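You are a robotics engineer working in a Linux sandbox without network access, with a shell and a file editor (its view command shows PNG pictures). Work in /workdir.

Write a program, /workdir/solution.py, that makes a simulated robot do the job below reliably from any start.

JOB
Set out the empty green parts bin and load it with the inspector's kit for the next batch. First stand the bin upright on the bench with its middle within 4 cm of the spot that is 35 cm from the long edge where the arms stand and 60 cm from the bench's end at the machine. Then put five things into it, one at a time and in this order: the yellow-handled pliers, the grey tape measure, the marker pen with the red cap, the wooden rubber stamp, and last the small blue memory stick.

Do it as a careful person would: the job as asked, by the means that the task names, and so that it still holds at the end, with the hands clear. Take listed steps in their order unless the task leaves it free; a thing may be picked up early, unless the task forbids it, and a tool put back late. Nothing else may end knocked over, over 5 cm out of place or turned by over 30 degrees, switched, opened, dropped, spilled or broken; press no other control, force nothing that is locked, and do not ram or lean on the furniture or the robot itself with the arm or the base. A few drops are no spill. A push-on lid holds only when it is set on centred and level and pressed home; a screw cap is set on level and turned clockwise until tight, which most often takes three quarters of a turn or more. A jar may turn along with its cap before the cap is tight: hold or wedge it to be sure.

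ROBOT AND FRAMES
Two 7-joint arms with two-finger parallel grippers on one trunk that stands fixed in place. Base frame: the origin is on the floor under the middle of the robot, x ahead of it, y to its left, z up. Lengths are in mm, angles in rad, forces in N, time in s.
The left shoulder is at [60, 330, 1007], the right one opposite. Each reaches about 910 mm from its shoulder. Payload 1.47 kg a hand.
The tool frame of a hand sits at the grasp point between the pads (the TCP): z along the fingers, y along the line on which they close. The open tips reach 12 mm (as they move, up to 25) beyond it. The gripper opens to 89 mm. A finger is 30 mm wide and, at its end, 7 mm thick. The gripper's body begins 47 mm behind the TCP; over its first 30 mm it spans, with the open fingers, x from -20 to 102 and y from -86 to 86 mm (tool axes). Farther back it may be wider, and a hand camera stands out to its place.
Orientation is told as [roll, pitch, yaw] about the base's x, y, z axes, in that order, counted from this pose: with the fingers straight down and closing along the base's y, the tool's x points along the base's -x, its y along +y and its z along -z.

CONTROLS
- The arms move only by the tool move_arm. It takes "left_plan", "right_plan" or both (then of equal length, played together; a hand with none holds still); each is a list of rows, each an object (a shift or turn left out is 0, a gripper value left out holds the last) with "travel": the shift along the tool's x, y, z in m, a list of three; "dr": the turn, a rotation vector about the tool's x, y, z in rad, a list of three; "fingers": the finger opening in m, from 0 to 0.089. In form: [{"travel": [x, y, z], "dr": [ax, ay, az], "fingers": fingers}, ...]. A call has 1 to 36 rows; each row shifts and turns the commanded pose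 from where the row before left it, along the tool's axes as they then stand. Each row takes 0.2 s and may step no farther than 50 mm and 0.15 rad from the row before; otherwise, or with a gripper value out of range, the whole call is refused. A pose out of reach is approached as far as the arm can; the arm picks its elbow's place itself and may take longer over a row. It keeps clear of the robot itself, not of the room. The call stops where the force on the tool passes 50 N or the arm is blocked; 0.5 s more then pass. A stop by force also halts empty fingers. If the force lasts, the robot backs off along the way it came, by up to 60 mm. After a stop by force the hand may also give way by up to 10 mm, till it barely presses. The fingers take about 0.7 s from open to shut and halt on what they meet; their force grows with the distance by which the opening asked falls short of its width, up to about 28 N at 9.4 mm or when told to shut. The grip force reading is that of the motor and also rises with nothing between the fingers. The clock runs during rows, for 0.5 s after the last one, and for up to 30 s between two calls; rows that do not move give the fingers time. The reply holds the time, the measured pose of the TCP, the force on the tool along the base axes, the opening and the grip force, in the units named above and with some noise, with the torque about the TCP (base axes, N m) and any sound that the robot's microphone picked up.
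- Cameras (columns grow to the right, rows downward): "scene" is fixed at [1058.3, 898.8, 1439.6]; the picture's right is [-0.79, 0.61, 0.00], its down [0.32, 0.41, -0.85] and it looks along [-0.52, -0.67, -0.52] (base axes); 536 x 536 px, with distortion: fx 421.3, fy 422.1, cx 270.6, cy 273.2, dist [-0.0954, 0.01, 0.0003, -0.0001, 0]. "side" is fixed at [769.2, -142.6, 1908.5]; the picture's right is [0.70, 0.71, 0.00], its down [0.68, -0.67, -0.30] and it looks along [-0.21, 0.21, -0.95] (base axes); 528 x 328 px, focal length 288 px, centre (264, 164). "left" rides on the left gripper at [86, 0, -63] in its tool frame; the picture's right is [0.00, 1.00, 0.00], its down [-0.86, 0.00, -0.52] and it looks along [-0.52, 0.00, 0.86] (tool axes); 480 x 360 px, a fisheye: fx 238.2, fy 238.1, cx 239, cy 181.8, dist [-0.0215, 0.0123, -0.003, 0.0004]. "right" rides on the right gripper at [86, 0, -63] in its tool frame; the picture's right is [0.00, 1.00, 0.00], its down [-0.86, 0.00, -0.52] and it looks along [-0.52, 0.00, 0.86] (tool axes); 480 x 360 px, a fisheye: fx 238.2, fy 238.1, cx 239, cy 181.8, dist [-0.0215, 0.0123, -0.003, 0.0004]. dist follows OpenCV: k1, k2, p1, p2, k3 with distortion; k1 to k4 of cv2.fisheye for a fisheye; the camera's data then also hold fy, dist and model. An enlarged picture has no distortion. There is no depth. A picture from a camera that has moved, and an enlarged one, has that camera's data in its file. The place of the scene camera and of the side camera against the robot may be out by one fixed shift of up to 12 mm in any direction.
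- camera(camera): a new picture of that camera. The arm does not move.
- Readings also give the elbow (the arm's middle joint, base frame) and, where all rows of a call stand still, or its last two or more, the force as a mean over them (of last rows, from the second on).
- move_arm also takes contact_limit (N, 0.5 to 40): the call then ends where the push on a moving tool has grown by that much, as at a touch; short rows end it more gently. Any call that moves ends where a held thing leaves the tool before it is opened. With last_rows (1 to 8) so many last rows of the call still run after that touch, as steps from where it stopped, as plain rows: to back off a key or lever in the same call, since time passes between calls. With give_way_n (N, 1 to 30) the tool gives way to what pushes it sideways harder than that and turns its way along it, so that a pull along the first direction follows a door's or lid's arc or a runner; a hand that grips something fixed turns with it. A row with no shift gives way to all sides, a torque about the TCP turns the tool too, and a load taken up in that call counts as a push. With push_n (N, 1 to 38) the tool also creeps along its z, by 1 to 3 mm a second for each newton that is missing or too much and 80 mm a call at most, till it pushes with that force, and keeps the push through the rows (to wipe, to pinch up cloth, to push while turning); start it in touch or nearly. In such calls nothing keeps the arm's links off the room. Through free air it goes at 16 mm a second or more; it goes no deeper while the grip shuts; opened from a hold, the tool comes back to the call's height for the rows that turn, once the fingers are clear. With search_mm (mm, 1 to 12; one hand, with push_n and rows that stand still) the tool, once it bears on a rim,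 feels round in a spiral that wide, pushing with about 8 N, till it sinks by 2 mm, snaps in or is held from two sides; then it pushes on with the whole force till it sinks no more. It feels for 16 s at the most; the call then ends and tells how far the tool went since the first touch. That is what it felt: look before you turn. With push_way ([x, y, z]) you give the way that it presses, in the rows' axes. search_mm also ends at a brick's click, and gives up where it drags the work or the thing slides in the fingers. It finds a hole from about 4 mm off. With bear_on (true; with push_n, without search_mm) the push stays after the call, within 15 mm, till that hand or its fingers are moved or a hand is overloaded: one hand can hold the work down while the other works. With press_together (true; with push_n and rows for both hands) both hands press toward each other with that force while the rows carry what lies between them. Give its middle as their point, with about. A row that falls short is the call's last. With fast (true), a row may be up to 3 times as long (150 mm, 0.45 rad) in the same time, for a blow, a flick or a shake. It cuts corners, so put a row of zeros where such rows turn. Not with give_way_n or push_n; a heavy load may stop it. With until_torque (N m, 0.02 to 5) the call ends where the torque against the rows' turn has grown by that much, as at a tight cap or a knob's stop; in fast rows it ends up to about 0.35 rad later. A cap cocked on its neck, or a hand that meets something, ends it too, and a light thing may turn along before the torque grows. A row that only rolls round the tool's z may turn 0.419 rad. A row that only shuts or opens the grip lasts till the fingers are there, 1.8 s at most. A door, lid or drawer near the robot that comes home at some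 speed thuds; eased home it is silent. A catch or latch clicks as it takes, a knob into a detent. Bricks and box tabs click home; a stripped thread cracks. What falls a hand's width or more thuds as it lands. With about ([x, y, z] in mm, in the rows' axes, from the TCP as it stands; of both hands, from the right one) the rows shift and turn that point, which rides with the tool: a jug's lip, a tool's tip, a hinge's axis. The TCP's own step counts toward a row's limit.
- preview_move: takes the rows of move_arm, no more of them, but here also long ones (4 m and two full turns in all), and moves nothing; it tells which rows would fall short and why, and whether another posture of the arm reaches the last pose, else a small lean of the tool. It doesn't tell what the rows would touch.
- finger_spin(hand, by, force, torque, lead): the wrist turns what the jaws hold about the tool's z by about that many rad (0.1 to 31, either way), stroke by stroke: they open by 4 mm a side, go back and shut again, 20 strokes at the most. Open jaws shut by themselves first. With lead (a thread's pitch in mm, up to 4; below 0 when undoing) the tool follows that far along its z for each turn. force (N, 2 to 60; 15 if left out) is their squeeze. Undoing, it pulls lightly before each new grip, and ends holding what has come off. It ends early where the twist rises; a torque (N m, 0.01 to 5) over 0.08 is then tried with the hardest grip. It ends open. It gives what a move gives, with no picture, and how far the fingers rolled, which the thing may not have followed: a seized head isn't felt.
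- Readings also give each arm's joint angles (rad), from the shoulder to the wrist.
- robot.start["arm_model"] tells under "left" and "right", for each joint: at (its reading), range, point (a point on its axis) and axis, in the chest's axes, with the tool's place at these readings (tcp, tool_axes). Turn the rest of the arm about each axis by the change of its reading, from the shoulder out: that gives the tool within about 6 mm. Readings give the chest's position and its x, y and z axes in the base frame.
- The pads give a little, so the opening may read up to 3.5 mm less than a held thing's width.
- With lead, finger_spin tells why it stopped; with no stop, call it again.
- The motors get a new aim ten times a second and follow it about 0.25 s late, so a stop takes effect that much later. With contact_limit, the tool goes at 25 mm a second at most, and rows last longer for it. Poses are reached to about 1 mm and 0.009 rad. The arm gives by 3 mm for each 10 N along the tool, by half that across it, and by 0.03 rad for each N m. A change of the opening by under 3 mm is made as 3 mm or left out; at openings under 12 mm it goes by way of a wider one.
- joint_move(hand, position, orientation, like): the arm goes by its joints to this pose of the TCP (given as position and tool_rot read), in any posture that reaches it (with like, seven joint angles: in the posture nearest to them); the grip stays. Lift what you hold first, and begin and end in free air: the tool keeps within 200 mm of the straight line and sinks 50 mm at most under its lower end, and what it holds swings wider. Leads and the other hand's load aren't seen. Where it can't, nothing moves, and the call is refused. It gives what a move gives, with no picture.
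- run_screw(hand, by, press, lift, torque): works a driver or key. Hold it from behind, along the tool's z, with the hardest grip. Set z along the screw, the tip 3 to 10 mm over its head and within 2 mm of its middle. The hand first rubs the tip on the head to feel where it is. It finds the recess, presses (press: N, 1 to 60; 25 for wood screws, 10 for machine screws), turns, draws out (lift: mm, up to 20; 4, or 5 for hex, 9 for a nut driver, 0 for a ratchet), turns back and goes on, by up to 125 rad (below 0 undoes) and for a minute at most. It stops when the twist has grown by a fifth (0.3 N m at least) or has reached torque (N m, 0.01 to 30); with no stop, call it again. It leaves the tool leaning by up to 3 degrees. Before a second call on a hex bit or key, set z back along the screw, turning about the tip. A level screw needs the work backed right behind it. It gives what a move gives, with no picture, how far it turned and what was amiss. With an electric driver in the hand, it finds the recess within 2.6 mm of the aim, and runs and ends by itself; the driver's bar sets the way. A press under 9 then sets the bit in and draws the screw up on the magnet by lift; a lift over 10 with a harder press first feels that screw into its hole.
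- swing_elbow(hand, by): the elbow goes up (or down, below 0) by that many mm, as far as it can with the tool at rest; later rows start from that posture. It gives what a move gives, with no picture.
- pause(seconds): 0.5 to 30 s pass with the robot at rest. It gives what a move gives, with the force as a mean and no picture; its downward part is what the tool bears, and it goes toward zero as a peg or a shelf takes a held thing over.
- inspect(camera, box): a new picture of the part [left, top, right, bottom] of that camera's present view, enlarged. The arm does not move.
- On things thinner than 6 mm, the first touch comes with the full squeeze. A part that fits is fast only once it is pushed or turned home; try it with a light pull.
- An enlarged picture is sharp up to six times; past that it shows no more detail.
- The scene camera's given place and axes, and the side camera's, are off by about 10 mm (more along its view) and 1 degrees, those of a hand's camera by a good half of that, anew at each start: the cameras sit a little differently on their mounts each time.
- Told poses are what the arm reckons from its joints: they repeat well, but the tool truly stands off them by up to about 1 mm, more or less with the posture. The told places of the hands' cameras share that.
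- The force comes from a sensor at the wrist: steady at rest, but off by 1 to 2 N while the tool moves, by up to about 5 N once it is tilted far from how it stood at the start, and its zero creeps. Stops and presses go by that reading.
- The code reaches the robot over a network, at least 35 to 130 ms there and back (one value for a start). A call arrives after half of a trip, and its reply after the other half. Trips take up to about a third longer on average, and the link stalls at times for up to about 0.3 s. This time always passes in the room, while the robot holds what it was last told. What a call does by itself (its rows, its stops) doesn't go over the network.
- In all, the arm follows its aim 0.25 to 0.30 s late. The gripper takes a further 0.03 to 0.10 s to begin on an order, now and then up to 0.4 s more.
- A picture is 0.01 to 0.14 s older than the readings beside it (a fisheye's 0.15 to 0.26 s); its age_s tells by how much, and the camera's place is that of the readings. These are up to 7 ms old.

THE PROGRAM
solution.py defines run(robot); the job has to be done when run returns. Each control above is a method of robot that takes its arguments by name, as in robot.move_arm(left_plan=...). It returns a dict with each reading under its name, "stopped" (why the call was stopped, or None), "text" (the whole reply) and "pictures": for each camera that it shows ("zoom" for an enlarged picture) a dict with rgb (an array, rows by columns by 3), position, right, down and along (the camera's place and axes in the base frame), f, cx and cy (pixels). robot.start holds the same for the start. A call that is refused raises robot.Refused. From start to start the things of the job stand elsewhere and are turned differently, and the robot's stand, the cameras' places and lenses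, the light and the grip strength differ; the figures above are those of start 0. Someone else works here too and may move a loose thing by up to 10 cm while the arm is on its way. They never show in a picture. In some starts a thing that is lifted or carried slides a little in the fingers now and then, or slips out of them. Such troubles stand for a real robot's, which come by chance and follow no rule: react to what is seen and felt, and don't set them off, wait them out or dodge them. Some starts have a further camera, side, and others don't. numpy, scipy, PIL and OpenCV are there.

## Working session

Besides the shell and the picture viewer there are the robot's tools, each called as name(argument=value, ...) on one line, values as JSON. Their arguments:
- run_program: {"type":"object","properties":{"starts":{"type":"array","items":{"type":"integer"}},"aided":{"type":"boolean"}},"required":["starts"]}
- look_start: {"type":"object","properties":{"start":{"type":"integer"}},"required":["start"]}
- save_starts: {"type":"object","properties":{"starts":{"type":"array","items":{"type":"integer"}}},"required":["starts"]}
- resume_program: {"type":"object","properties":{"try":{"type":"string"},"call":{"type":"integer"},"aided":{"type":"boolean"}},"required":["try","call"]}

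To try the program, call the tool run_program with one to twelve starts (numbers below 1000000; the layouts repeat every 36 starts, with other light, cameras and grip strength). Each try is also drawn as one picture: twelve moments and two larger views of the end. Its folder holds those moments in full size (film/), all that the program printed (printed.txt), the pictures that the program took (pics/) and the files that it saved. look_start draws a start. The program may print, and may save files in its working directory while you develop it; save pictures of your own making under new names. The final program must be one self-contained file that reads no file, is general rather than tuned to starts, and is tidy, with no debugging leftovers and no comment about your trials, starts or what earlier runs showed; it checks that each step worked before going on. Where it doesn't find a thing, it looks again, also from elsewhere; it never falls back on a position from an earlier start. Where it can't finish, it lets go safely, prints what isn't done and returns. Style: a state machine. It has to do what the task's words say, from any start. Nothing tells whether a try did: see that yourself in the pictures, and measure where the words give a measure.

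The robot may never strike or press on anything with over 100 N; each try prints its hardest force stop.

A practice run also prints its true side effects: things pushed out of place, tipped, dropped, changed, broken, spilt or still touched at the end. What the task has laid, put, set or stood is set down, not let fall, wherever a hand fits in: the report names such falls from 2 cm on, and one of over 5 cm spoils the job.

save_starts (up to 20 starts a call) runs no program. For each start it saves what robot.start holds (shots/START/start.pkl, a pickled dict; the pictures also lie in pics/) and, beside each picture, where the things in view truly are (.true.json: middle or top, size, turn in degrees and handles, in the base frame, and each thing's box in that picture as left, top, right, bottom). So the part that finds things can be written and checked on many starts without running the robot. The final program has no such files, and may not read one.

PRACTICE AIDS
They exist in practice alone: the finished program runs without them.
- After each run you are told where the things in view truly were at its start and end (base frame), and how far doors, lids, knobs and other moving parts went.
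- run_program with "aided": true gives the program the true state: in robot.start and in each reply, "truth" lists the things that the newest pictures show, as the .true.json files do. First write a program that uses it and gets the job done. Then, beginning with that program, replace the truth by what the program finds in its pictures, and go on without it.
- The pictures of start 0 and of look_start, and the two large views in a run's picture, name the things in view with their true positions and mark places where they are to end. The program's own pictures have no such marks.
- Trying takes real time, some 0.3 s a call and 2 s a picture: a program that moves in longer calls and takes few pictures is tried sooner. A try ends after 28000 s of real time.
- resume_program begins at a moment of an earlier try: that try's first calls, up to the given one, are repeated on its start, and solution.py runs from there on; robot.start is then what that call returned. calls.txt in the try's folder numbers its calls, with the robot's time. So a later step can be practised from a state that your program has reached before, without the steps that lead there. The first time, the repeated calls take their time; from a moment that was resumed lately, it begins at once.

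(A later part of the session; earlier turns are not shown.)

```bash
cd /workdir/dev; cat src/20_vision.py src/22_survey.py src/25_world.py
```

```text
# ---------------------------------------------------------------- pictures

# Each colour's range of hue, in degrees, and its least saturation.
HUES = {"red": (-14, 13, 0.3), "wood": (14, 34.5, 0.28), "yellow": (34.5, 65, 0.3),
        "green": (85, 155, 0.17), "blue": (203, 242, 0.3)}
WIDEST_ANGLE = 1.05  # off a fisheye's axis


def nudge(change):
    """The pose that shifts by the first three numbers and turns by the last three."""
    return pose(Rotation.from_rotvec(change[3:]).as_matrix(), change[:3])


def grown(mask, pixels):
    kernel = cv2.getStructuringElement(cv2.MORPH_ELLIPSE, (2 * pixels + 1, 2 * pixels + 1))
    return cv2.dilate(mask.astype(np.uint8), kernel) > 0


def filled(mask):
    contours = cv2.findContours(mask.astype(np.uint8), cv2.RETR_EXTERNAL, cv2.CHAIN_APPROX_SIMPLE)[0]
    return cv2.drawContours(np.zeros(mask.shape, np.uint8), contours, -1, 1, cv2.FILLED) > 0


def sample(image, pixels, outside=0.0):
    return map_coordinates(image, np.moveaxis(pixels, -1, 0)[::-1], output=float, order=1, cval=outside)


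def colour_cast(pictures):
    """A camera's tint, from the bright pixels, which are mostly of the grey bench."""
    pixels = np.vstack([picture["rgb"][::4, ::4].reshape(-1, 3) for picture in pictures]).astype(np.float32)
    pixels = pixels[(pixels.mean(1) > np.median(pixels)) & (pixels.max(1) < 250)]
    return np.median(pixels / pixels.mean(1, keepdims=True), 0)


class View:
    """A picture of a hand's fisheye camera, sorted into colours."""

    def __init__(self, picture, tool, opening, cast):
        axes = np.column_stack([picture[axis] for axis in ("right", "down", "along")])
        self.camera = pose(axes, picture["position"])
        self.focal, self.middle = np.array([picture["f"], picture["fy"]]), np.array([picture["cx"], picture["cy"]])
        self.lens = np.append(picture["dist"][::-1], 1)
        rgb = np.minimum(picture["rgb"] / cast, 255 / cast.max()).astype(np.float32)
        hsv = cv2.cvtColor(cv2.GaussianBlur(rgb, (0, 0), 0.6), cv2.COLOR_RGB2HSV)
        self.hue, self.saturation, self.brightness = (hsv[..., 0] + 60) % 360 - 60, hsv[..., 1], hsv[..., 2]
        self.warmth = cv2.GaussianBlur(rgb[..., 0] - rgb[..., 2], (0, 0), 1.0) / (self.brightness + 8)
        self.grid = np.moveaxis(np.indices(self.hue.shape)[::-1], 0, -1)
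        fingers = self.drawn([place(tool, part) for part in hand_parts(float(round(opening)))[:6]])
        self.blind = grown(fingers, 12) | (self.off_axis(self.grid) > WIDEST_ANGLE) | self.behind_palm(tool)
        self.shade = self.brightness / self.background()
        self.masks, self.edges = {}, {}

    @property
    def eye(self):
        return self.camera[:3, 3]

    def remounted(self, change):
        """The same view with the camera's place corrected."""
        view = copy(self)
        view.camera = self.camera @ nudge(change)
        return view

    def pixels(self, points):
        local = (points - self.eye) @ self.camera[:3, :3]
        radius = np.hypot(local[..., 0], local[..., 1]) + 1e-9
        angle = np.arctan2(radius, local[..., 2])
        bent = angle * np.polyval(self.lens, np.minimum(angle, 1.4) ** 2)
        return self.middle + self.focal * local[..., :2] * (bent / radius)[..., None]

    def pixel_size(self, points):
        return np.linalg.norm(points - self.eye, axis=-1) / self.focal[0]

    def off_axis(self, pixels):
        angles = np.linspace(0, 1.4, 100)
        bent = np.linalg.norm((pixels - self.middle) / self.focal, axis=-1)
        return np.interp(bent, angles * np.polyval(self.lens, angles ** 2), angles)

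    def on_level(self, pixels, height):
        """Where the pixels' rays meet a level plane; far away for those that don't."""
        angle, around = self.off_axis(pixels), heading((pixels - self.middle) / self.focal)
        rays = (level(around) * np.sin(angle)[..., None] + Z * np.cos(angle)[..., None]) @ self.camera[:3, :3].T
        return self.eye + rays * ((height - self.eye[2]) / np.minimum(rays[..., 2:], -1e-3))

    def drawn(self, parts):
        canvas = np.zeros(self.hue.shape, np.uint8)
        for part in parts:
            cv2.fillConvexPoly(canvas, cv2.convexHull((8 * self.pixels(part)).astype(np.int32)), 1, shift=3)
        return canvas.view(bool)

    def behind_palm(self, tool):
        return self.grid[..., 1] > self.pixels(place(tool, PALM_EDGE))[:, 1].min() - 12

    def background(self):
        """The brightness of the grey background, carried on behind what is dark or coloured."""
        small = np.s_[::6, ::6]
        brightness, grey = self.brightness[small], (~self.blind & (self.saturation < 0.07))[small]
        estimate = np.percentile(brightness, 70)
        for _ in range(4):
            weight = (grey & (brightness > 0.72 * estimate)).astype(np.float32) + 1e-6
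            estimate = cv2.GaussianBlur(brightness * weight, (0, 0), 5) / cv2.GaussianBlur(weight, (0, 0), 5)
        return cv2.resize(estimate, self.hue.shape[::-1]) + 1

    def mask(self, colour):
        """The patches of a colour. The tape's dark grey differs from a shadow by being a little warm."""
        if colour not in self.masks:
            if colour == "dark":
                found = ((self.shade - 4 * np.maximum(self.warmth, 0) < 0.42) & (self.shade < 0.8)
                         & (self.saturation < 0.28) & ~self.mask_of_hue("green") & ~self.blind)
            else:
                found = self.mask_of_hue(colour)
            self.masks[colour] = filled(cv2.medianBlur(found.astype(np.uint8), 3))
        return self.masks[colour]

    def mask_of_hue(self, colour):
        first, last, least = HUES[colour]
        return (first < self.hue) & (self.hue < last) & (self.saturation > np.maximum(least, 6 / (self.brightness + 1)))

    def edge_distance(self, colour, points):
        """How far the points appear from the edge of a colour's patches: below 0 inside."""
        if colour not in self.edges:
            mask = self.mask(colour)
            inside, outside = (cv2.distanceTransform(m.astype(np.uint8), cv2.DIST_L2, 5) for m in (mask, ~mask))
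            self.edges[colour] = np.where(mask, 0.5 - inside, outside - 0.5).clip(-200, 200)
        pixels = np.clip(self.pixels(points), 0, self.grid[-1, -1])
        return sample(self.edges[colour], pixels) * self.pixel_size(points)

    def hiding(self, thing, others):
        """The pixels in which the hand or other things hide this one."""
        line = thing.centre - self.eye

        def in_front(part):
            along = (part - self.eye) @ unit(line)
            return along[(((part - self.eye) ** 2).sum(1) - along ** 2).argmin()] < np.linalg.norm(line)

        parts = [part for other in others for part in other.solid if thing.name == BIN or in_front(part)]
        return self.blind | grown(self.drawn(parts), 2)


# ---------------------------------------------------------------- fitting shapes to pictures

def rim(part, eye, step):
    """Points, in their order, on the outline of a convex part as it is seen from the eye."""
    offsets = part - eye
    ahead = unit(offsets[(offsets ** 2).sum(1).argmin()])
    flat = offsets @ np.linalg.svd(ahead[None])[2][1:].T / np.maximum(offsets @ ahead, 1)[:, None]
    order = cv2.convexHull(flat.astype(np.float32), returnPoints=False)[:, 0]
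    corners = part[np.append(order, order[0])]
    way = np.append(0, np.cumsum(np.linalg.norm(np.diff(corners, axis=0), axis=1)))
    return np.column_stack([np.interp(np.arange(0, way[-1], step), way, values) for values in corners.T])


@dataclass
class Sighting:
    """A thing in a supposed pose, held against one view."""
    thing: Thing
    view: View
    hidden: np.ndarray

    def edge_points(self):
        """Points, in the thing's frame, that should lie on the visible edge of its colour."""
        form = self.thing.form
        rims = [rim(part, self.view.eye, form.length / 50) for part in self.thing.parts]
        flat = [self.view.pixels(points) for points in rims]
        corner, size = np.vstack(flat).min(0), np.ptp(np.vstack(flat), axis=0).max()
        flat = [(pixels - corner) * 290 / size + 5 for pixels in flat]
        canvas = np.zeros((300, 300), np.uint8)
        for pixels in flat:
            cv2.fillPoly(canvas, [pixels.round().astype(np.int32)], 1)
        points, pixels = np.vstack(rims[:len(form.coloured)]), np.vstack(flat[:len(form.coloured)])
        inner = sample(cv2.erode(canvas, None, iterations=2), pixels) > 0.5
        unseen = sample(self.hidden, self.view.pixels(points), outside=1.0) > 0
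        return place(np.linalg.inv(self.thing.pose), points[~inner & ~unseen])

    def misses(self, points):
        return self.view.edge_distance(COLOUR[self.thing.name], place(self.thing.pose, points))

    def patches(self):
        """Round the thing: where its colour should show, where it does, the pixels, and the share in sight."""
        parts = [place(self.thing.pose, part) for part in self.thing.form.coloured]
        pixels = self.view.pixels(np.vstack(parts))
        margin = 0.2 * np.ptp(pixels, axis=0).max() + 2
        (left, top), (right, bottom) = (np.maximum(corner, 0).astype(int)
                                        for corner in (pixels.min(0) - margin, pixels.max(0) + margin))
        box = np.s_[top:bottom, left:right]
        drawn, seen = self.view.drawn(parts)[box], ~self.hidden[box]
        framed = ((pixels > 0) & (pixels < self.view.grid[-1, -1])).all(1).mean()
        share = framed * (drawn & seen).sum() / max(drawn.sum(), 1)
        return drawn & seen, self.view.mask(COLOUR[self.thing.name])[box] & seen, self.view.grid[box], share

    def overlap(self):
        """How well the shape and the colour's patches agree, from 0 to 1, and the share in sight."""
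        expected, found, _, share = self.patches()
        return (expected & found).sum() / max((expected | found).sum(), 1), share

    def agreement(self):
        """The same, but it also counts how closely the edges meet."""
        overlap, share = self.overlap()
        misses = self.misses(self.edge_points())
        closeness = 1 / (1 + (misses / (1.5 + self.view.pixel_size(self.thing.centre))) ** 2)
        return (overlap + closeness.sum() / max(len(misses), 1)) / 2, share


def agreement(sightings):
    """How well the views bear a thing out, from 0 to 1; little of it in sight counts against it."""
    values, shares = np.array([sighting.agreement() for sighting in sightings]).T
    return values @ shares ** 2 / max((shares ** 2).sum(), 0.2)


def adjust(arrange, spreads):
    """The changes, each within about its spread, for which the sightings that `arrange` gives fit best."""
    spreads = np.array(spreads, float)
    changes, identity = np.zeros(len(spreads)), np.eye(len(spreads))
    for softness in (12, 8, 5, 3, 2, 2, 2):
        edges = [sighting.edge_points() for sighting in arrange(changes * spreads)]
        misses, *stepped = [np.concatenate([sighting.misses(points) for sighting, points in zip(arrange(trial * spreads), edges)])
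                            for trial in (changes, *(changes + 0.02 * identity))]
        slopes = (np.array(stepped) - misses) / 0.02
        weighted = slopes / (softness ** 2 + misses ** 2)
        changes = changes - np.linalg.solve(weighted @ slopes.T + identity, weighted @ misses + changes)
    return changes * spreads


def shifted(thing, x, y, yaw, z=0.0):
    return thing.at(pose(turn(Z, yaw) @ thing.pose[:3, :3], thing.centre + (x, y, z)))


def sightings_of(thing, views, others):
    """Its sightings in the views that show some of it."""
    sightings = [Sighting(thing, view, view.hiding(thing, others)) for view in views]
    return [sighting for sighting in sightings if sighting.overlap()[1] > 0.15]


def fitted(thing, views, others):
    """How well the thing fits the views at the best place nearby on its support, and the thing there."""
    sightings = sightings_of(thing, views, others)
    if not sightings:
        return 0.0, thing

    def arrange(changes):
        moved = shifted(thing, *changes)
        return [replace(sighting, thing=moved) for sighting in sightings]

    best = arrange(adjust(arrange, (25, 25, 0.4)))
    return agreement(best), best[0].thing


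def guesses(name, view, bench, others):
    """Rough poses in which the thing would explain patches of its colour on the bench."""
    form = FORMS[name][0]
    height = bench.top + np.ptp(form.points[:, 2]) / 2
    _, _, stats, middles = cv2.connectedComponentsWithStats((view.mask(COLOUR[name]) & ~view.blind).astype(np.uint8))
    pixels, middles = stats[1:, cv2.CC_STAT_AREA], middles[1:]
    places = view.on_level(middles, height)
    areas = pixels * view.pixel_size(places) ** 2 / form.length ** 2
    likely = np.flatnonzero(bench.in_reach(places) & (areas > 0.005) & (areas < 2))
    likely = likely[np.argsort(-areas[likely])][:6]
    groups = {(i,) for i in likely[:4]}
    groups |= {tuple(likely[np.linalg.norm(places[likely] - places[i], axis=1) < form.length]) for i in likely}
    found = []
    for group in map(list, groups):
        target = view.on_level(np.average(middles[group], 0, pixels[group]), height)
        hidden = view.hiding(Thing(form, pose(position=target)), others)
        for variant, yaw in product(FORMS[name], np.arange(0, 2 * np.pi, np.pi / 10)):
            sighting = Sighting(Thing(variant, variant.resting(*target[:2], yaw, bench.top)), view, hidden)
            expected, _, grid, _ = sighting.patches()
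            if expected.any():
                x, y, _ = target - view.on_level(grid[expected].mean(0), height)
                sighting.thing = shifted(sighting.thing, x, y, 0)
                overlap, share = sighting.overlap()
                found.append((overlap * min(2 * share, 1), sighting.thing))
    return found


def find(name, views, bench, others, believed=None):
    """How well the thing fits the views at its best on the bench, and the thing there."""
    pool = sorted((guess for view in views for guess in guesses(name, view, bench, others)), key=lambda guess: -guess[0])
    tried = []
    for _, thing in pool:
        alike = [other for other in tried if np.linalg.norm(other.centre - thing.centre) < 0.3 * thing.form.length]
        if len(tried) < 14 and len(alike) < 7 and not any(
                other.form is thing.form and abs(wrap(other.yaw - thing.yaw)) < 0.5 for other in alike):
            tried.append(thing)
    results = [fitted(thing, views, others) for thing in tried]
    results = [(score - 0.02 * (thing.form is not FORMS[name][0]), thing) for score, thing in results]
    if believed:
        score, thing = fitted(believed, views, others)
        results.append((score + 0.03, thing))
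    return max(results, key=lambda result: result[0], default=(0.0, None))
# ---------------------------------------------------------------- measuring the bench

MOUNT_SPREAD = (5.0, 5.0, 5.0, 0.01, 0.01, 0.01)  # how far a hand's camera may sit from its told place


def calibrate(views, things):
    """Corrections of each hand's camera and of the bench's height, with which all views agree on the things."""
    sightings = [(side, index, sighting) for side in views for index, thing in enumerate(things)
                 for sighting in sightings_of(thing, views[side], things[:index] + things[index + 1:])]

    def mounts(changes):
        return dict(zip(views, changes[1:13].reshape(2, 6)))

    def arrange(changes):
        moved = [shifted(thing, *change, changes[0]) for thing, change in zip(things, changes[13:].reshape(-1, 3))]
        remounted = {view: view.remounted(mount) for side, mount in mounts(changes).items() for view in views[side]}
        return [Sighting(moved[index], remounted[sighting.view], sighting.hidden) for _, index, sighting in sightings]

    changes = adjust(arrange, (10.0,) + 2 * MOUNT_SPREAD + len(things) * (25.0, 25.0, 0.4))
    return mounts(changes), changes[0]
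# ---------------------------------------------------------------- what is known of the bench

COMFORTABLE_BIN, FARTHEST_BIN = 820.0, 850.0  # from the loading arm's shoulder
SPOT_LEEWAY = 28.0  # how much of the spot's tolerance may be spent on bringing the bin into reach
BIN_ASKEW = -0.1  # from facing the loading arm's shoulder


@dataclass
class Bench:
    top: float
    corner: np.ndarray  # where the arms' edge meets the machine's end
    yaw: float

    def to_base(self, from_edge, from_end):
        return self.corner + turn(Z, self.yaw) @ vector(from_edge, from_end, 0)

    @property
    def spot(self):
        return self.to_base(SPOT_FROM_EDGE, SPOT_FROM_END)

    @property
    def rest_zone(self):
        """The bounds in x and y of the strip along the arms' edge where things may be rested."""
        return list(zip(self.to_base(40, 150)[:2], self.to_base(330, 900)[:2]))

    def room(self, points):
        """How far each set of points keeps from the bench's edges."""
        return ((points - self.corner) @ turn(Z, self.yaw))[..., :2].min((-1, -2))

    def in_reach(self, points):
        """Whether the points lie over the part of the bench that the arms work on."""
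        nearest = np.min([np.linalg.norm((points - shoulder)[..., :2], axis=-1) for shoulder in SHOULDER.values()], 0)
        return (self.room(points[..., None, :]) > 0) & (nearest < 1000) & (points[..., 1] < SHOULDER["left"][1] + 250)

    @property
    def machine(self):
        return place(pose(turn(Z, self.yaw), self.corner), block((-600, 1200), (-500, 0), (0, 1200), 2000.0))


@dataclass
class World:
    """The bench and the things as last seen."""
    bench: Bench = None
    things: dict = field(default_factory=dict)
    loader: str = None  # the arm that loads the bin
    loaded: set = field(default_factory=set)
    clutter: list = field(default_factory=list)  # outlines of what else stands on the bench
    shunned: list = field(default_factory=list)  # tool poses on the way to which the hand met something

    def in_bin(self, name):
        return name in self.loaded

    def over_bin(self, point):
        return (np.abs(place(np.linalg.inv(self.things[BIN].pose), point[None])[0, :2]) < BIN_FOOT).all()

    def update(self, thing):
        """Note where a thing is; what lies in the bin goes along with it."""
        if thing.name == BIN and BIN in self.things:
            shift = thing.pose @ np.linalg.inv(self.things[BIN].pose)
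            self.things.update({name: self.things[name].at(shift @ self.things[name].pose)
                                for name in self.loaded})
        elif thing.name != BIN and BIN in self.things:
            self.loaded = self.loaded | {thing.name} if self.over_bin(thing.centre) else self.loaded - {thing.name}
        self.things[thing.name] = thing

    def choose_loader(self):
        """The arm that loads the bin: one that reaches well into it, and then the one nearer to the kit."""
        def cost(side):
            too_far = max(self.distance(side, self.bench.spot) - SPOT_LEEWAY - FARTHEST_BIN, 0)
            return 200 * too_far + max(self.distance(side, self.things[name].centre) for name in KIT)

        self.loader = min(SHOULDER, key=cost)

    @staticmethod
    def distance(side, point):
        return np.linalg.norm((point - SHOULDER[side])[:2])

    def bin_target(self):
        """The bin on its spot, with its low front to the loading arm."""
        yaw = heading(self.bench.spot - SHOULDER[self.loader])
        nearer = np.clip(self.distance(self.loader, self.bench.spot) - COMFORTABLE_BIN, 0, SPOT_LEEWAY)
        x, y, _ = self.bench.spot - nearer * level(yaw)
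        form = FORMS[BIN][0]
        return Thing(form, form.resting(x, y, yaw + BIN_ASKEW, self.bench.top))

    def with_bin_placed(self):
        """A copy in which the bin stands on its spot and the other things where they are."""
        later = replace(self, things=dict(self.things))
        later.update(self.bin_target())
        return later

    def riding_with(self, name):
        """A thing and what is carried along with it."""
        return [name] + [other for other in KIT if name == BIN and self.in_bin(other)]

    def obstacles(self, without=(), with_target=False):
        things = [thing for name, thing in self.things.items() if name not in without]
        if with_target:
            things.append(self.bin_target())
        return Obstacles([part for thing in things for part in thing.solid] + self.clutter + [self.bench.machine])
```

```bash
cd /workdir/dev; cat src/30_planner.py src/40_arms.py
```

```text
# ---------------------------------------------------------------- planning

EASY, BARRED = 9.0, 100.0  # costs up to which a pick has room to spare, and from which a thing can't be done
RELEASE_GAP = 6.0  # opening beyond a thing's width
HOVER = 100.0


@dataclass(frozen=True)
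class Seat:
    """How a thing is held and where it goes in the bin, so that the hand and the whole kit fit in."""
    facings: tuple
    slide: float
    tilt: float
    where: tuple  # x, y, askew, pitch, roll, lift in the bin
    leeway: tuple


SEATS = {
    PLIERS: Seat((0,), -3, 0.77, (18.5, 5, -0.58, 0.04, 0.49, 0), (15, 8, 0.15, 0.1, 0.1, 0)),
    TAPE: Seat((0, np.pi), -2, 0.58, (-67, -26.5, -0.7, 0, 0, 0), (15, 12, 0.3, 0.02, 0.02, 0)),
    PEN: Seat((0, np.pi), -22, 0.55, (23, 16, 0.6, 0, -0.29, 14), (25, 15, 0.4, 0.2, 0.2, 14)),
    STAMP: Seat((1.7, 4.82), 0, 0.47, (-68, 24, 1.0, 0, 0, 0), (18, 15, 0.4, 0.03, 0.03, 0)),
    STICK: Seat((0, np.pi), 4, 0.25, (5, 13, 0.2, -0.38, 0.1, 18), (35, 20, 0.6, 0.4, 0.3, 18)),
}
WHOLE_BIN = [(-95, 60), (-55, 55), (-1.3, 1.3), (-0.3, 0.45), (-0.45, 0.45), (0, 45)]


@dataclass
class Carry:
    """One pick and put."""
    thing: Thing
    side: str
    grip: Grip
    hold: np.ndarray  # the thing's pose in the tool frame
    end: np.ndarray  # the thing's pose when it is let go
    cost: float
    final: bool  # False for a rest on the way

    @property
    def pick(self):
        return gripped(self.thing.pose, self.grip) @ np.linalg.inv(self.hold)

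    @property
    def put(self):
        return self.end @ np.linalg.inv(self.hold)


def cheapest(carries):
    return min((carry for carry in carries if carry and carry.cost < BARRED), key=lambda carry: carry.cost, default=None)


def shortfall(value, least, ample):
    """The cost of a margin: none when ample, barred when under the least."""
    short = np.maximum((ample - value) / (ample - least), 0)
    return np.where(short > 1, BARRED + 10 * short, 4 * short ** 2)


def minimise(cost, bounds, rounds=12, count=80):
    """A repeatable search that samples ever closer round its best samples."""
    random = np.random.default_rng(0)
    low, high = np.array(bounds, float).T
    samples = np.vstack([(low + high) / 2, random.uniform(low, high, (4 * count, len(low)))])
    values = cost(*samples.T)
    for _ in range(rounds):
        best = np.argsort(values)[:12]
        samples, values = samples[best], values[best]
        spread = 0.6 * samples.std(0) + 0.015 * (high - low)
        fresh = samples[random.integers(len(best), size=count)] + random.normal(size=(count, len(low))) * spread
        fresh = np.clip(fresh, low, high)
        samples, values = np.vstack([samples, fresh]), np.concatenate([values, cost(*fresh.T)])
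    return samples[values.argmin()], values.min()


def approach_opening(grip):
    return min(grip.width + grip.gap, FULL_OPEN)


def release_opening(grip):
    return grip.width + RELEASE_GAP


def gripped(resting, grip):
    """A thing's pose once the fingers have closed on it."""
    return pose(turn(Z, grip.twist) @ resting[:3, :3], resting[:3, 3])


def holds(form, grip, facing, slide, tilt):
    """A resting thing's pose in the tool frame, for a hand with this facing that leans by `tilt` along it."""
    resting = form.resting(0, 0, 0, 0)
    top = place(resting, form.points)[:, 2].max()
    facing = facing + heading(form.rotation @ np.array(grip.axis)) + np.pi / 2
    rotation = turn(Z, facing) @ FINGERS_DOWN @ turn(Y, tilt)
    sine, cosine = np.sin(tilt)[..., None], np.cos(tilt)[..., None]
    tip_height = grip.low + PAD_HALF * np.abs(sine)
    across, back = (a.ravel() for a in np.meshgrid(np.linspace(-1, 1, 17) * PAD_HALF, np.linspace(0, PAD_LENGTH, 21)))
    touching = tip_height + across * sine + back * cosine < top
    lead = ((across * cosine - back * sine) * touching).sum(-1) / touching.sum(-1)
    point = place(resting, np.array([grip.point], float))[0] * (1, 1, 0)
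    tip = point + level(facing) * (slide - lead)[..., None] + Z * tip_height
    return np.linalg.inv(pose(rotation, tip - tip_depth(grip.width) * rotation[..., 2])) @ resting


class Planner:
    """Chooses carries for one thing among the others as they now stand."""

    def __init__(self, world, thing):
        self.world, self.thing, self.bench = world, thing, world.bench
        self.others = world.obstacles(without=world.riding_with(thing.name))
        self.upright = FORMS[thing.name][0]

    def next_carry(self):
        """The carry to the goal, or else one to a rest from which that can be made."""
        arrivals = self.arrivals()
        direct = cheapest(self.direct(arrival) for arrival in arrivals)
        if direct and direct.cost < self.comfortable(arrivals):
            return direct
        by_rest = self.to_rest(arrivals)
        return direct if direct and not (by_rest and by_rest.cost < direct.cost) else by_rest

    @staticmethod
    def comfortable(arrivals):
        return min(arrival.cost for arrival in arrivals) + 8

    # ---- costs

    def arm_cost(self, side, tools):
        lean, spin = lean_and_spin(side, tools)
        reach = np.minimum(reach_left(side, tools), reach_left(side, raised(tools, HOVER)) + 4)
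        wrist = wrist_of(side, tools)
        forearm = wrist[..., None, :] + unit(SHOULDER[side] - wrist)[..., None, :] * np.arange(0, 200, 40)[:, None]
        room = np.minimum(self.others.clearance(forearm, 100.0), wrist[..., 2] - self.bench.top) - WRIST_RADIUS
        shunned = sum(25 * np.exp(-((tools - tool)[..., :3, :] ** 2 / (0.1, 0.1, 0.1, 150)).sum((-1, -2)))
                      for tool in self.world.shunned)
        return (shortfall(reach, -1, 7) + shortfall(SPIN_LIMIT - np.abs(spin), 0, 1.3) + shortfall(room, 5, 30)
                + 0.8 * (lean ** 2).sum(-1) + shunned)

    def bench_cost(self, side, grip, hold, poses, others=None):
        """The cost of taking or leaving the thing at these poses on the bench."""
        tools = poses @ np.linalg.inv(hold)
        points = hand_points(approach_opening(grip))
        hand = place(tools, points)
        over_bench = hand[..., 2] - self.bench.top
        return (self.arm_cost(side, tools) + shortfall((others or self.others).clearance(hand), 8, 20)
                + shortfall(over_bench[..., points[:, 2] < -35].min(-1), 4, 14) + shortfall(over_bench.min(-1), -1, 0))

    def grip_cost(self, grip, hold, slide):
        """The cost of a hold as such: off the grip's middle, or with the hand too near the thing."""
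        resting = self.thing.form.resting(0, 0, 0, 0)
        hand = place(gripped(resting, grip) @ np.linalg.inv(hold), hand_points(approach_opening(grip)))
        own = Obstacles(self.thing.at(resting).solid)
        return shortfall(own.clearance(hand), 1, 5) + 1.5 * (slide / max(grip.slide, 1)) ** 2 + grip.risk

    @staticmethod
    def choices(form):
        """Each arm, grip and facing, with the bounds of facing, slide and tilt."""
        for side, grip, facing in product(SHOULDER, form.grips, (0, np.pi)):
            swivel = np.pi / 2 if grip.round else 0
            yield side, grip, [(facing - swivel, facing + swivel), (-grip.slide, grip.slide), (-0.9, 1.1)]

    def pick_cost(self, side, grip, hold, slide):
        return self.bench_cost(side, grip, hold, gripped(self.thing.pose, grip)) + self.grip_cost(grip, hold, slide)

    def picks(self, limit=BARRED):
        """The choices with which the thing can be taken from where it is at less than this cost."""
        for side, grip, bounds in self.choices(self.thing.form):
            def cost(facing, slide, tilt):
                return self.pick_cost(side, grip, holds(self.thing.form, grip, facing, slide, tilt), slide)

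            if minimise(cost, bounds, rounds=3, count=25)[1] < limit:
                yield side, grip, bounds

    def easily_picked(self):
        return any(self.picks(EASY))

    # ---- carries

    def arrivals(self):
        """The ways to set the thing down at its goal, leaving aside how it gets into the hand."""
        if self.thing.name == BIN:
            found = [self.to_spot(*choice) for choice in self.choices(self.upright)]
        else:
            seat, grip = SEATS[self.thing.name], self.upright.grips[0]
            found = [self.to_seat(grip, holds(self.upright, grip, facing, seat.slide, seat.tilt))
                     for facing in seat.facings]
        return [carry for carry in found if carry.cost < BARRED] or [min(found, key=lambda carry: carry.cost)]

    def direct(self, arrival):
        """The arrival as a whole carry from where the thing is."""
        if self.thing.form is not self.upright:
            return None
        cost = arrival.cost + self.bench_cost(arrival.side, arrival.grip, arrival.hold, self.thing.pose)
        return replace(arrival, cost=float(cost))

    def to_spot(self, side, grip, bounds):
        end = self.world.bin_target().pose

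        def cost(facing, slide, tilt):
            hold = holds(self.upright, grip, facing, slide, tilt)
            return self.bench_cost(side, grip, hold, end) + self.grip_cost(grip, hold, slide)

        best, value = minimise(cost, bounds, rounds=4, count=30)
        return Carry(self.thing, side, grip, holds(self.upright, grip, *best), end, value, True)

    def seat_poses(self, grip, hold, x, y, askew, pitch, roll, lift):
        """The thing in the bin, lowered till it or the hand is `lift` over the floor, and its gap from there."""
        bin_ = self.world.things[BIN]
        facing = heading(self.upright.rotation @ hold[0, :3])
        rotation = turn(Z, bin_.yaw + askew) @ turn(Y, pitch) @ turn(X, roll) @ turn(Z, -facing) @ self.upright.rotation
        poses = pose(rotation, vector(x, y, 0) @ bin_.pose[:3, :3].T + bin_.centre)
        lowest = place(poses, self.upright.points)[..., 2].min(-1)
        tips = place(poses @ np.linalg.inv(hold), hand_points(release_opening(grip)))[..., 2].min(-1)
        return raised(poses, self.bench.top + BIN_WALL + lift - np.minimum(lowest, tips)), np.maximum(lowest - tips, 0)

    def to_seat(self, grip, hold):
        """The best place in the bin for the thing in this hold."""
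        side, seat, bin_ = self.world.loader, SEATS[self.thing.name], self.world.things[BIN]
        walls, contents = Obstacles(banked_walls(bin_)), self.world.obstacles(without=(self.thing.name, BIN))
        stands = self.thing.name in STANDING
        lying_height = self.upright.resting(0, 0, 0, self.bench.top + BIN_WALL)[2, 3]
        nominal, leeway = np.array(seat.where), np.array(seat.leeway)

        def cost(*where):
            pitch, roll, lift = where[3:]
            poses, gap = self.seat_poses(grip, hold, *where)
            tools = poses @ np.linalg.inv(hold)
            hand, load = place(tools, hand_points(release_opening(grip))), place(poses, self.upright.points)
            inside = (BIN_FOOT - BIN_WALL - np.abs(place(np.linalg.inv(bin_.pose), load)[..., :2])).min((-1, -2))
            fall = poses[..., 2, 3] - lying_height - lift
            return (self.arm_cost(side, tools) + shortfall(walls.clearance(hand), 0, 11) + shortfall(inside, 1, 8)
                    + shortfall(contents.clearance(hand), *((0, 10) if stands else (-4, 1)))
                    + shortfall(contents.clearance(load), *((0, 8) if stands else (-4, 0)))
                    + shortfall(-gap, -14, -3) + np.maximum(fall - 12, 0) ** 2 / 25 + lift * (0.8 if stands else 0.08)
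                    + (pitch ** 2 + roll ** 2) * (100 if stands else 2)
                    + np.hypot(where[0] - nominal[0], 2 * (where[1] - nominal[1])) / 15)

        best, value = minimise(cost, list(zip(nominal - leeway, nominal + leeway)))
        if value > 25:
            best, value = min((best, value), minimise(cost, WHOLE_BIN, 16, 200), key=lambda found: found[1])
        return Carry(self.thing, side, grip, hold, self.seat_poses(grip, hold, *best)[0], value, True)

    def to_rest(self, arrivals):
        """The best carry to a free place on the bench, from which one of the arrivals can follow."""
        planned = self.world.obstacles(self.world.riding_with(self.thing.name), with_target=self.thing.name != BIN)
        (near, far), (first, last) = self.bench.rest_zone
        found = []
        for side, grip, bounds in self.picks():
            def cost(facing, slide, tilt, x, y, yaw):
                hold = holds(self.thing.form, grip, facing, slide, tilt)
                poses = self.upright.resting(x, y, yaw, self.bench.top)
                load = place(poses, self.upright.points)
                onward = np.min([arrival.cost + self.bench_cost(arrival.side, arrival.grip, arrival.hold, poses, planned)
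                                 for arrival in arrivals], 0)
                return (self.pick_cost(side, grip, hold, slide) + self.bench_cost(side, grip, hold, poses)
                        + shortfall(planned.clearance(load, 70.0), 15, 65) + shortfall(self.bench.room(load), 15, 45)
                        + np.minimum(onward, 40 + onward / 20) + np.hypot(x - self.thing.centre[0], y - self.thing.centre[1]) / 200)

            best, value = minimise(cost, bounds + [(near, far), (first, last), (-np.pi, np.pi)])
            found.append(Carry(self.thing, side, grip, holds(self.thing.form, grip, *best[:3]),
                               self.upright.resting(*best[3:], self.bench.top), value, False))
        return cheapest(found)


def banked_walls(bin_):
    """The bin's walls, the side walls made thick to the outside so that a search is led inward."""
    bank = block((-BIN_HALF[0], BIN_HALF[0]), (BIN_HALF[1] - BIN_WALL, 300), (0, BIN_HEIGHT / 2), 300.0)
    return bin_.solid + [place(bin_.pose, bank), place(bin_.pose, mirrored(bank))]


def route(side, start, end, points, obstacles, floor, margin=22.0):
    """Tool poses from start to end: straight up, across as low as the points stay clear, straight down."""
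    ends = np.stack([start, end])
    lean, spin = lean_and_spin(side, ends)
    offset = ends[:, :3, 3] - SHOULDER[side]
    stations = np.column_stack([np.hypot(offset[:, 0], offset[:, 1]), heading(offset), offset[:, 2], spin, lean])
    span = np.diff(stations, axis=0)[0]
    count = int(max(np.linalg.norm(offset[1] - offset[0]) / 30, abs(span[3]) / 0.11, np.linalg.norm(span[4:]) / 0.11)) + 2
    stations = np.linspace(*stations, count)
    position = SHOULDER[side] + stations[:, :1] * level(stations[:, 1]) + stations[:, 2:3] * Z
    across = tool_pose(side, position, stations[:, 4:], stations[:, 3])
    lowest = place(across, points)[..., 2].min(-1)
    for height in floor + np.arange(margin, 260, 15):
        path = within_reach(side, raised(across, np.maximum(height - lowest, 0)))
        gaps = obstacles.clearance(place(path, points), margin)
        if gaps.min() >= margin:
            break
    return list(path)


def carry_aside(world, name):
    """A carry that rests a thing out of the way, where it can be loaded from once the bin is on its spot."""
    later = world.with_bin_placed()
    return Planner(world, world.things[name]).to_rest(Planner(later, later.things[name]).arrivals())


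def choose_carry(world, name):
    """The next carry toward getting a thing to its goal; what is in the way is moved first."""
    loose = [other for other in KIT if other != name and not world.in_bin(other)]
    if name == BIN:
        later = world.with_bin_placed()
        footprint = Obstacles(later.things[BIN].parts)
        for other in loose:
            gap = footprint.clearance(world.things[other].points, 200.0)
            if gap < 25 or (gap < 150 and not Planner(later, later.things[other]).easily_picked()):
                carry = carry_aside(world, other)
                if carry:
                    return carry
    carry = Planner(world, world.things[name]).next_carry()
    if carry:
        return carry
    neighbours = sorted(loose, key=lambda other: np.linalg.norm(world.things[other].centre - world.things[name].centre))
    return next(filter(None, (carry_aside(world, other) for other in neighbours[:2])), None)
# ---------------------------------------------------------------- moving

FREE_STEP, LOADED_STEP, CREEP_STEP, TURN_STEP, MOST_ROWS = 45.0, 30.0, 2.0, 0.13, 36
TOUCH = 3.0  # N
PARKED = {"left": np.array([380.0, 430.0, 1140.0]), "right": np.array([380.0, -380.0, 1140.0])}


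def between(start, end, step):
    """Poses from after the start up to the end, none more than a row from the one before."""
    swing = Rotation.from_matrix(start[:3, :3].T @ end[:3, :3]).as_rotvec()
    shift = end[:3, 3] - start[:3, 3]
    count = int(max(np.linalg.norm(shift) / step, np.linalg.norm(swing) / TURN_STEP) - 1e-6) + 1
    share = np.arange(1, count + 1)[:, None] / count
    return list(pose(start[:3, :3] @ Rotation.from_rotvec(share * swing).as_matrix(), start[:3, 3] + share * shift))


def row(start, end):
    change = np.linalg.inv(start) @ end
    return {"travel": (change[:3, 3] / 1000).tolist(), "dr": Rotation.from_matrix(change[:3, :3]).as_rotvec().tolist()}


def apart(a, b):
    """The distance and the angle between two poses."""
    return np.linalg.norm(a[:3, 3] - b[:3, 3]), Rotation.from_matrix(a[:3, :3].T @ b[:3, :3]).magnitude()


class Arm:
    def __init__(self, robot, side):
        self.robot, self.side = robot, side
        self.read(robot.start)

    def read(self, reply):
        rotation = Rotation.from_euler("xyz", reply[f"{self.side}_tool_rot"]).as_matrix() @ TOLD_ZERO
        self.tool = pose(rotation, reply[f"{self.side}_position"])
        self.width = reply[f"{self.side}_gripper_width"]
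        return reply["stopped"]

    @property
    def points(self):
        return hand_points(float(np.clip(round(self.width), 0, FULL_OPEN)))

    def play(self, rows, **limits):
        return self.read(self.robot.move_arm(**{f"{self.side}_plan": rows}, **limits))

    def move(self, path, step=FREE_STEP, **limits):
        """Go through the poses. Returns why the arm stopped on the way, or None."""
        while path:
            corners = [self.tool] + path
            path = [fine for a, b in zip(corners, path) for fine in between(a, b, step)]
            part, path = path[:MOST_ROWS], path[MOST_ROWS:]
            stopped = self.play([row(a, b) for a, b in zip([self.tool] + part, part)], **limits)
            if stopped:
                return stopped
        return None

    def arrive(self, path, step=FREE_STEP):
        """Go through the poses and true up the last. Tells whether the tool got there."""
        if self.move(path, step):
            return False
        if (np.array(apart(self.tool, path[-1])) > (1.2, 0.012)).any():
            self.move(path[-1:], step)
        return (np.array(apart(self.tool, path[-1])) < (8, 0.05)).all()

    def lower(self, end, beyond, touch):
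        """Go straight down to a pose, and `beyond` it, but stop at a touch. Returns why it stopped, or None."""
        near = raised(end, min(12, max(self.tool[2, 3] - end[2, 3], 0)))
        return self.move([near], contact_limit=touch) or self.move([raised(end, -beyond)], CREEP_STEP, contact_limit=touch)

    def rise(self, height, step=LOADED_STEP, **limits):
        path = [raised(self.tool, part) for part in (min(height, 5), min(height, 15), height)]
        return self.move(list(within_reach(self.side, np.stack(path))), step, **limits)

    def open_to(self, opening):
        return self.play([{"fingers": min(opening, FULL_OPEN) / 1000}])

    def settle(self):
        self.read(self.robot.pause(seconds=0.5))
```

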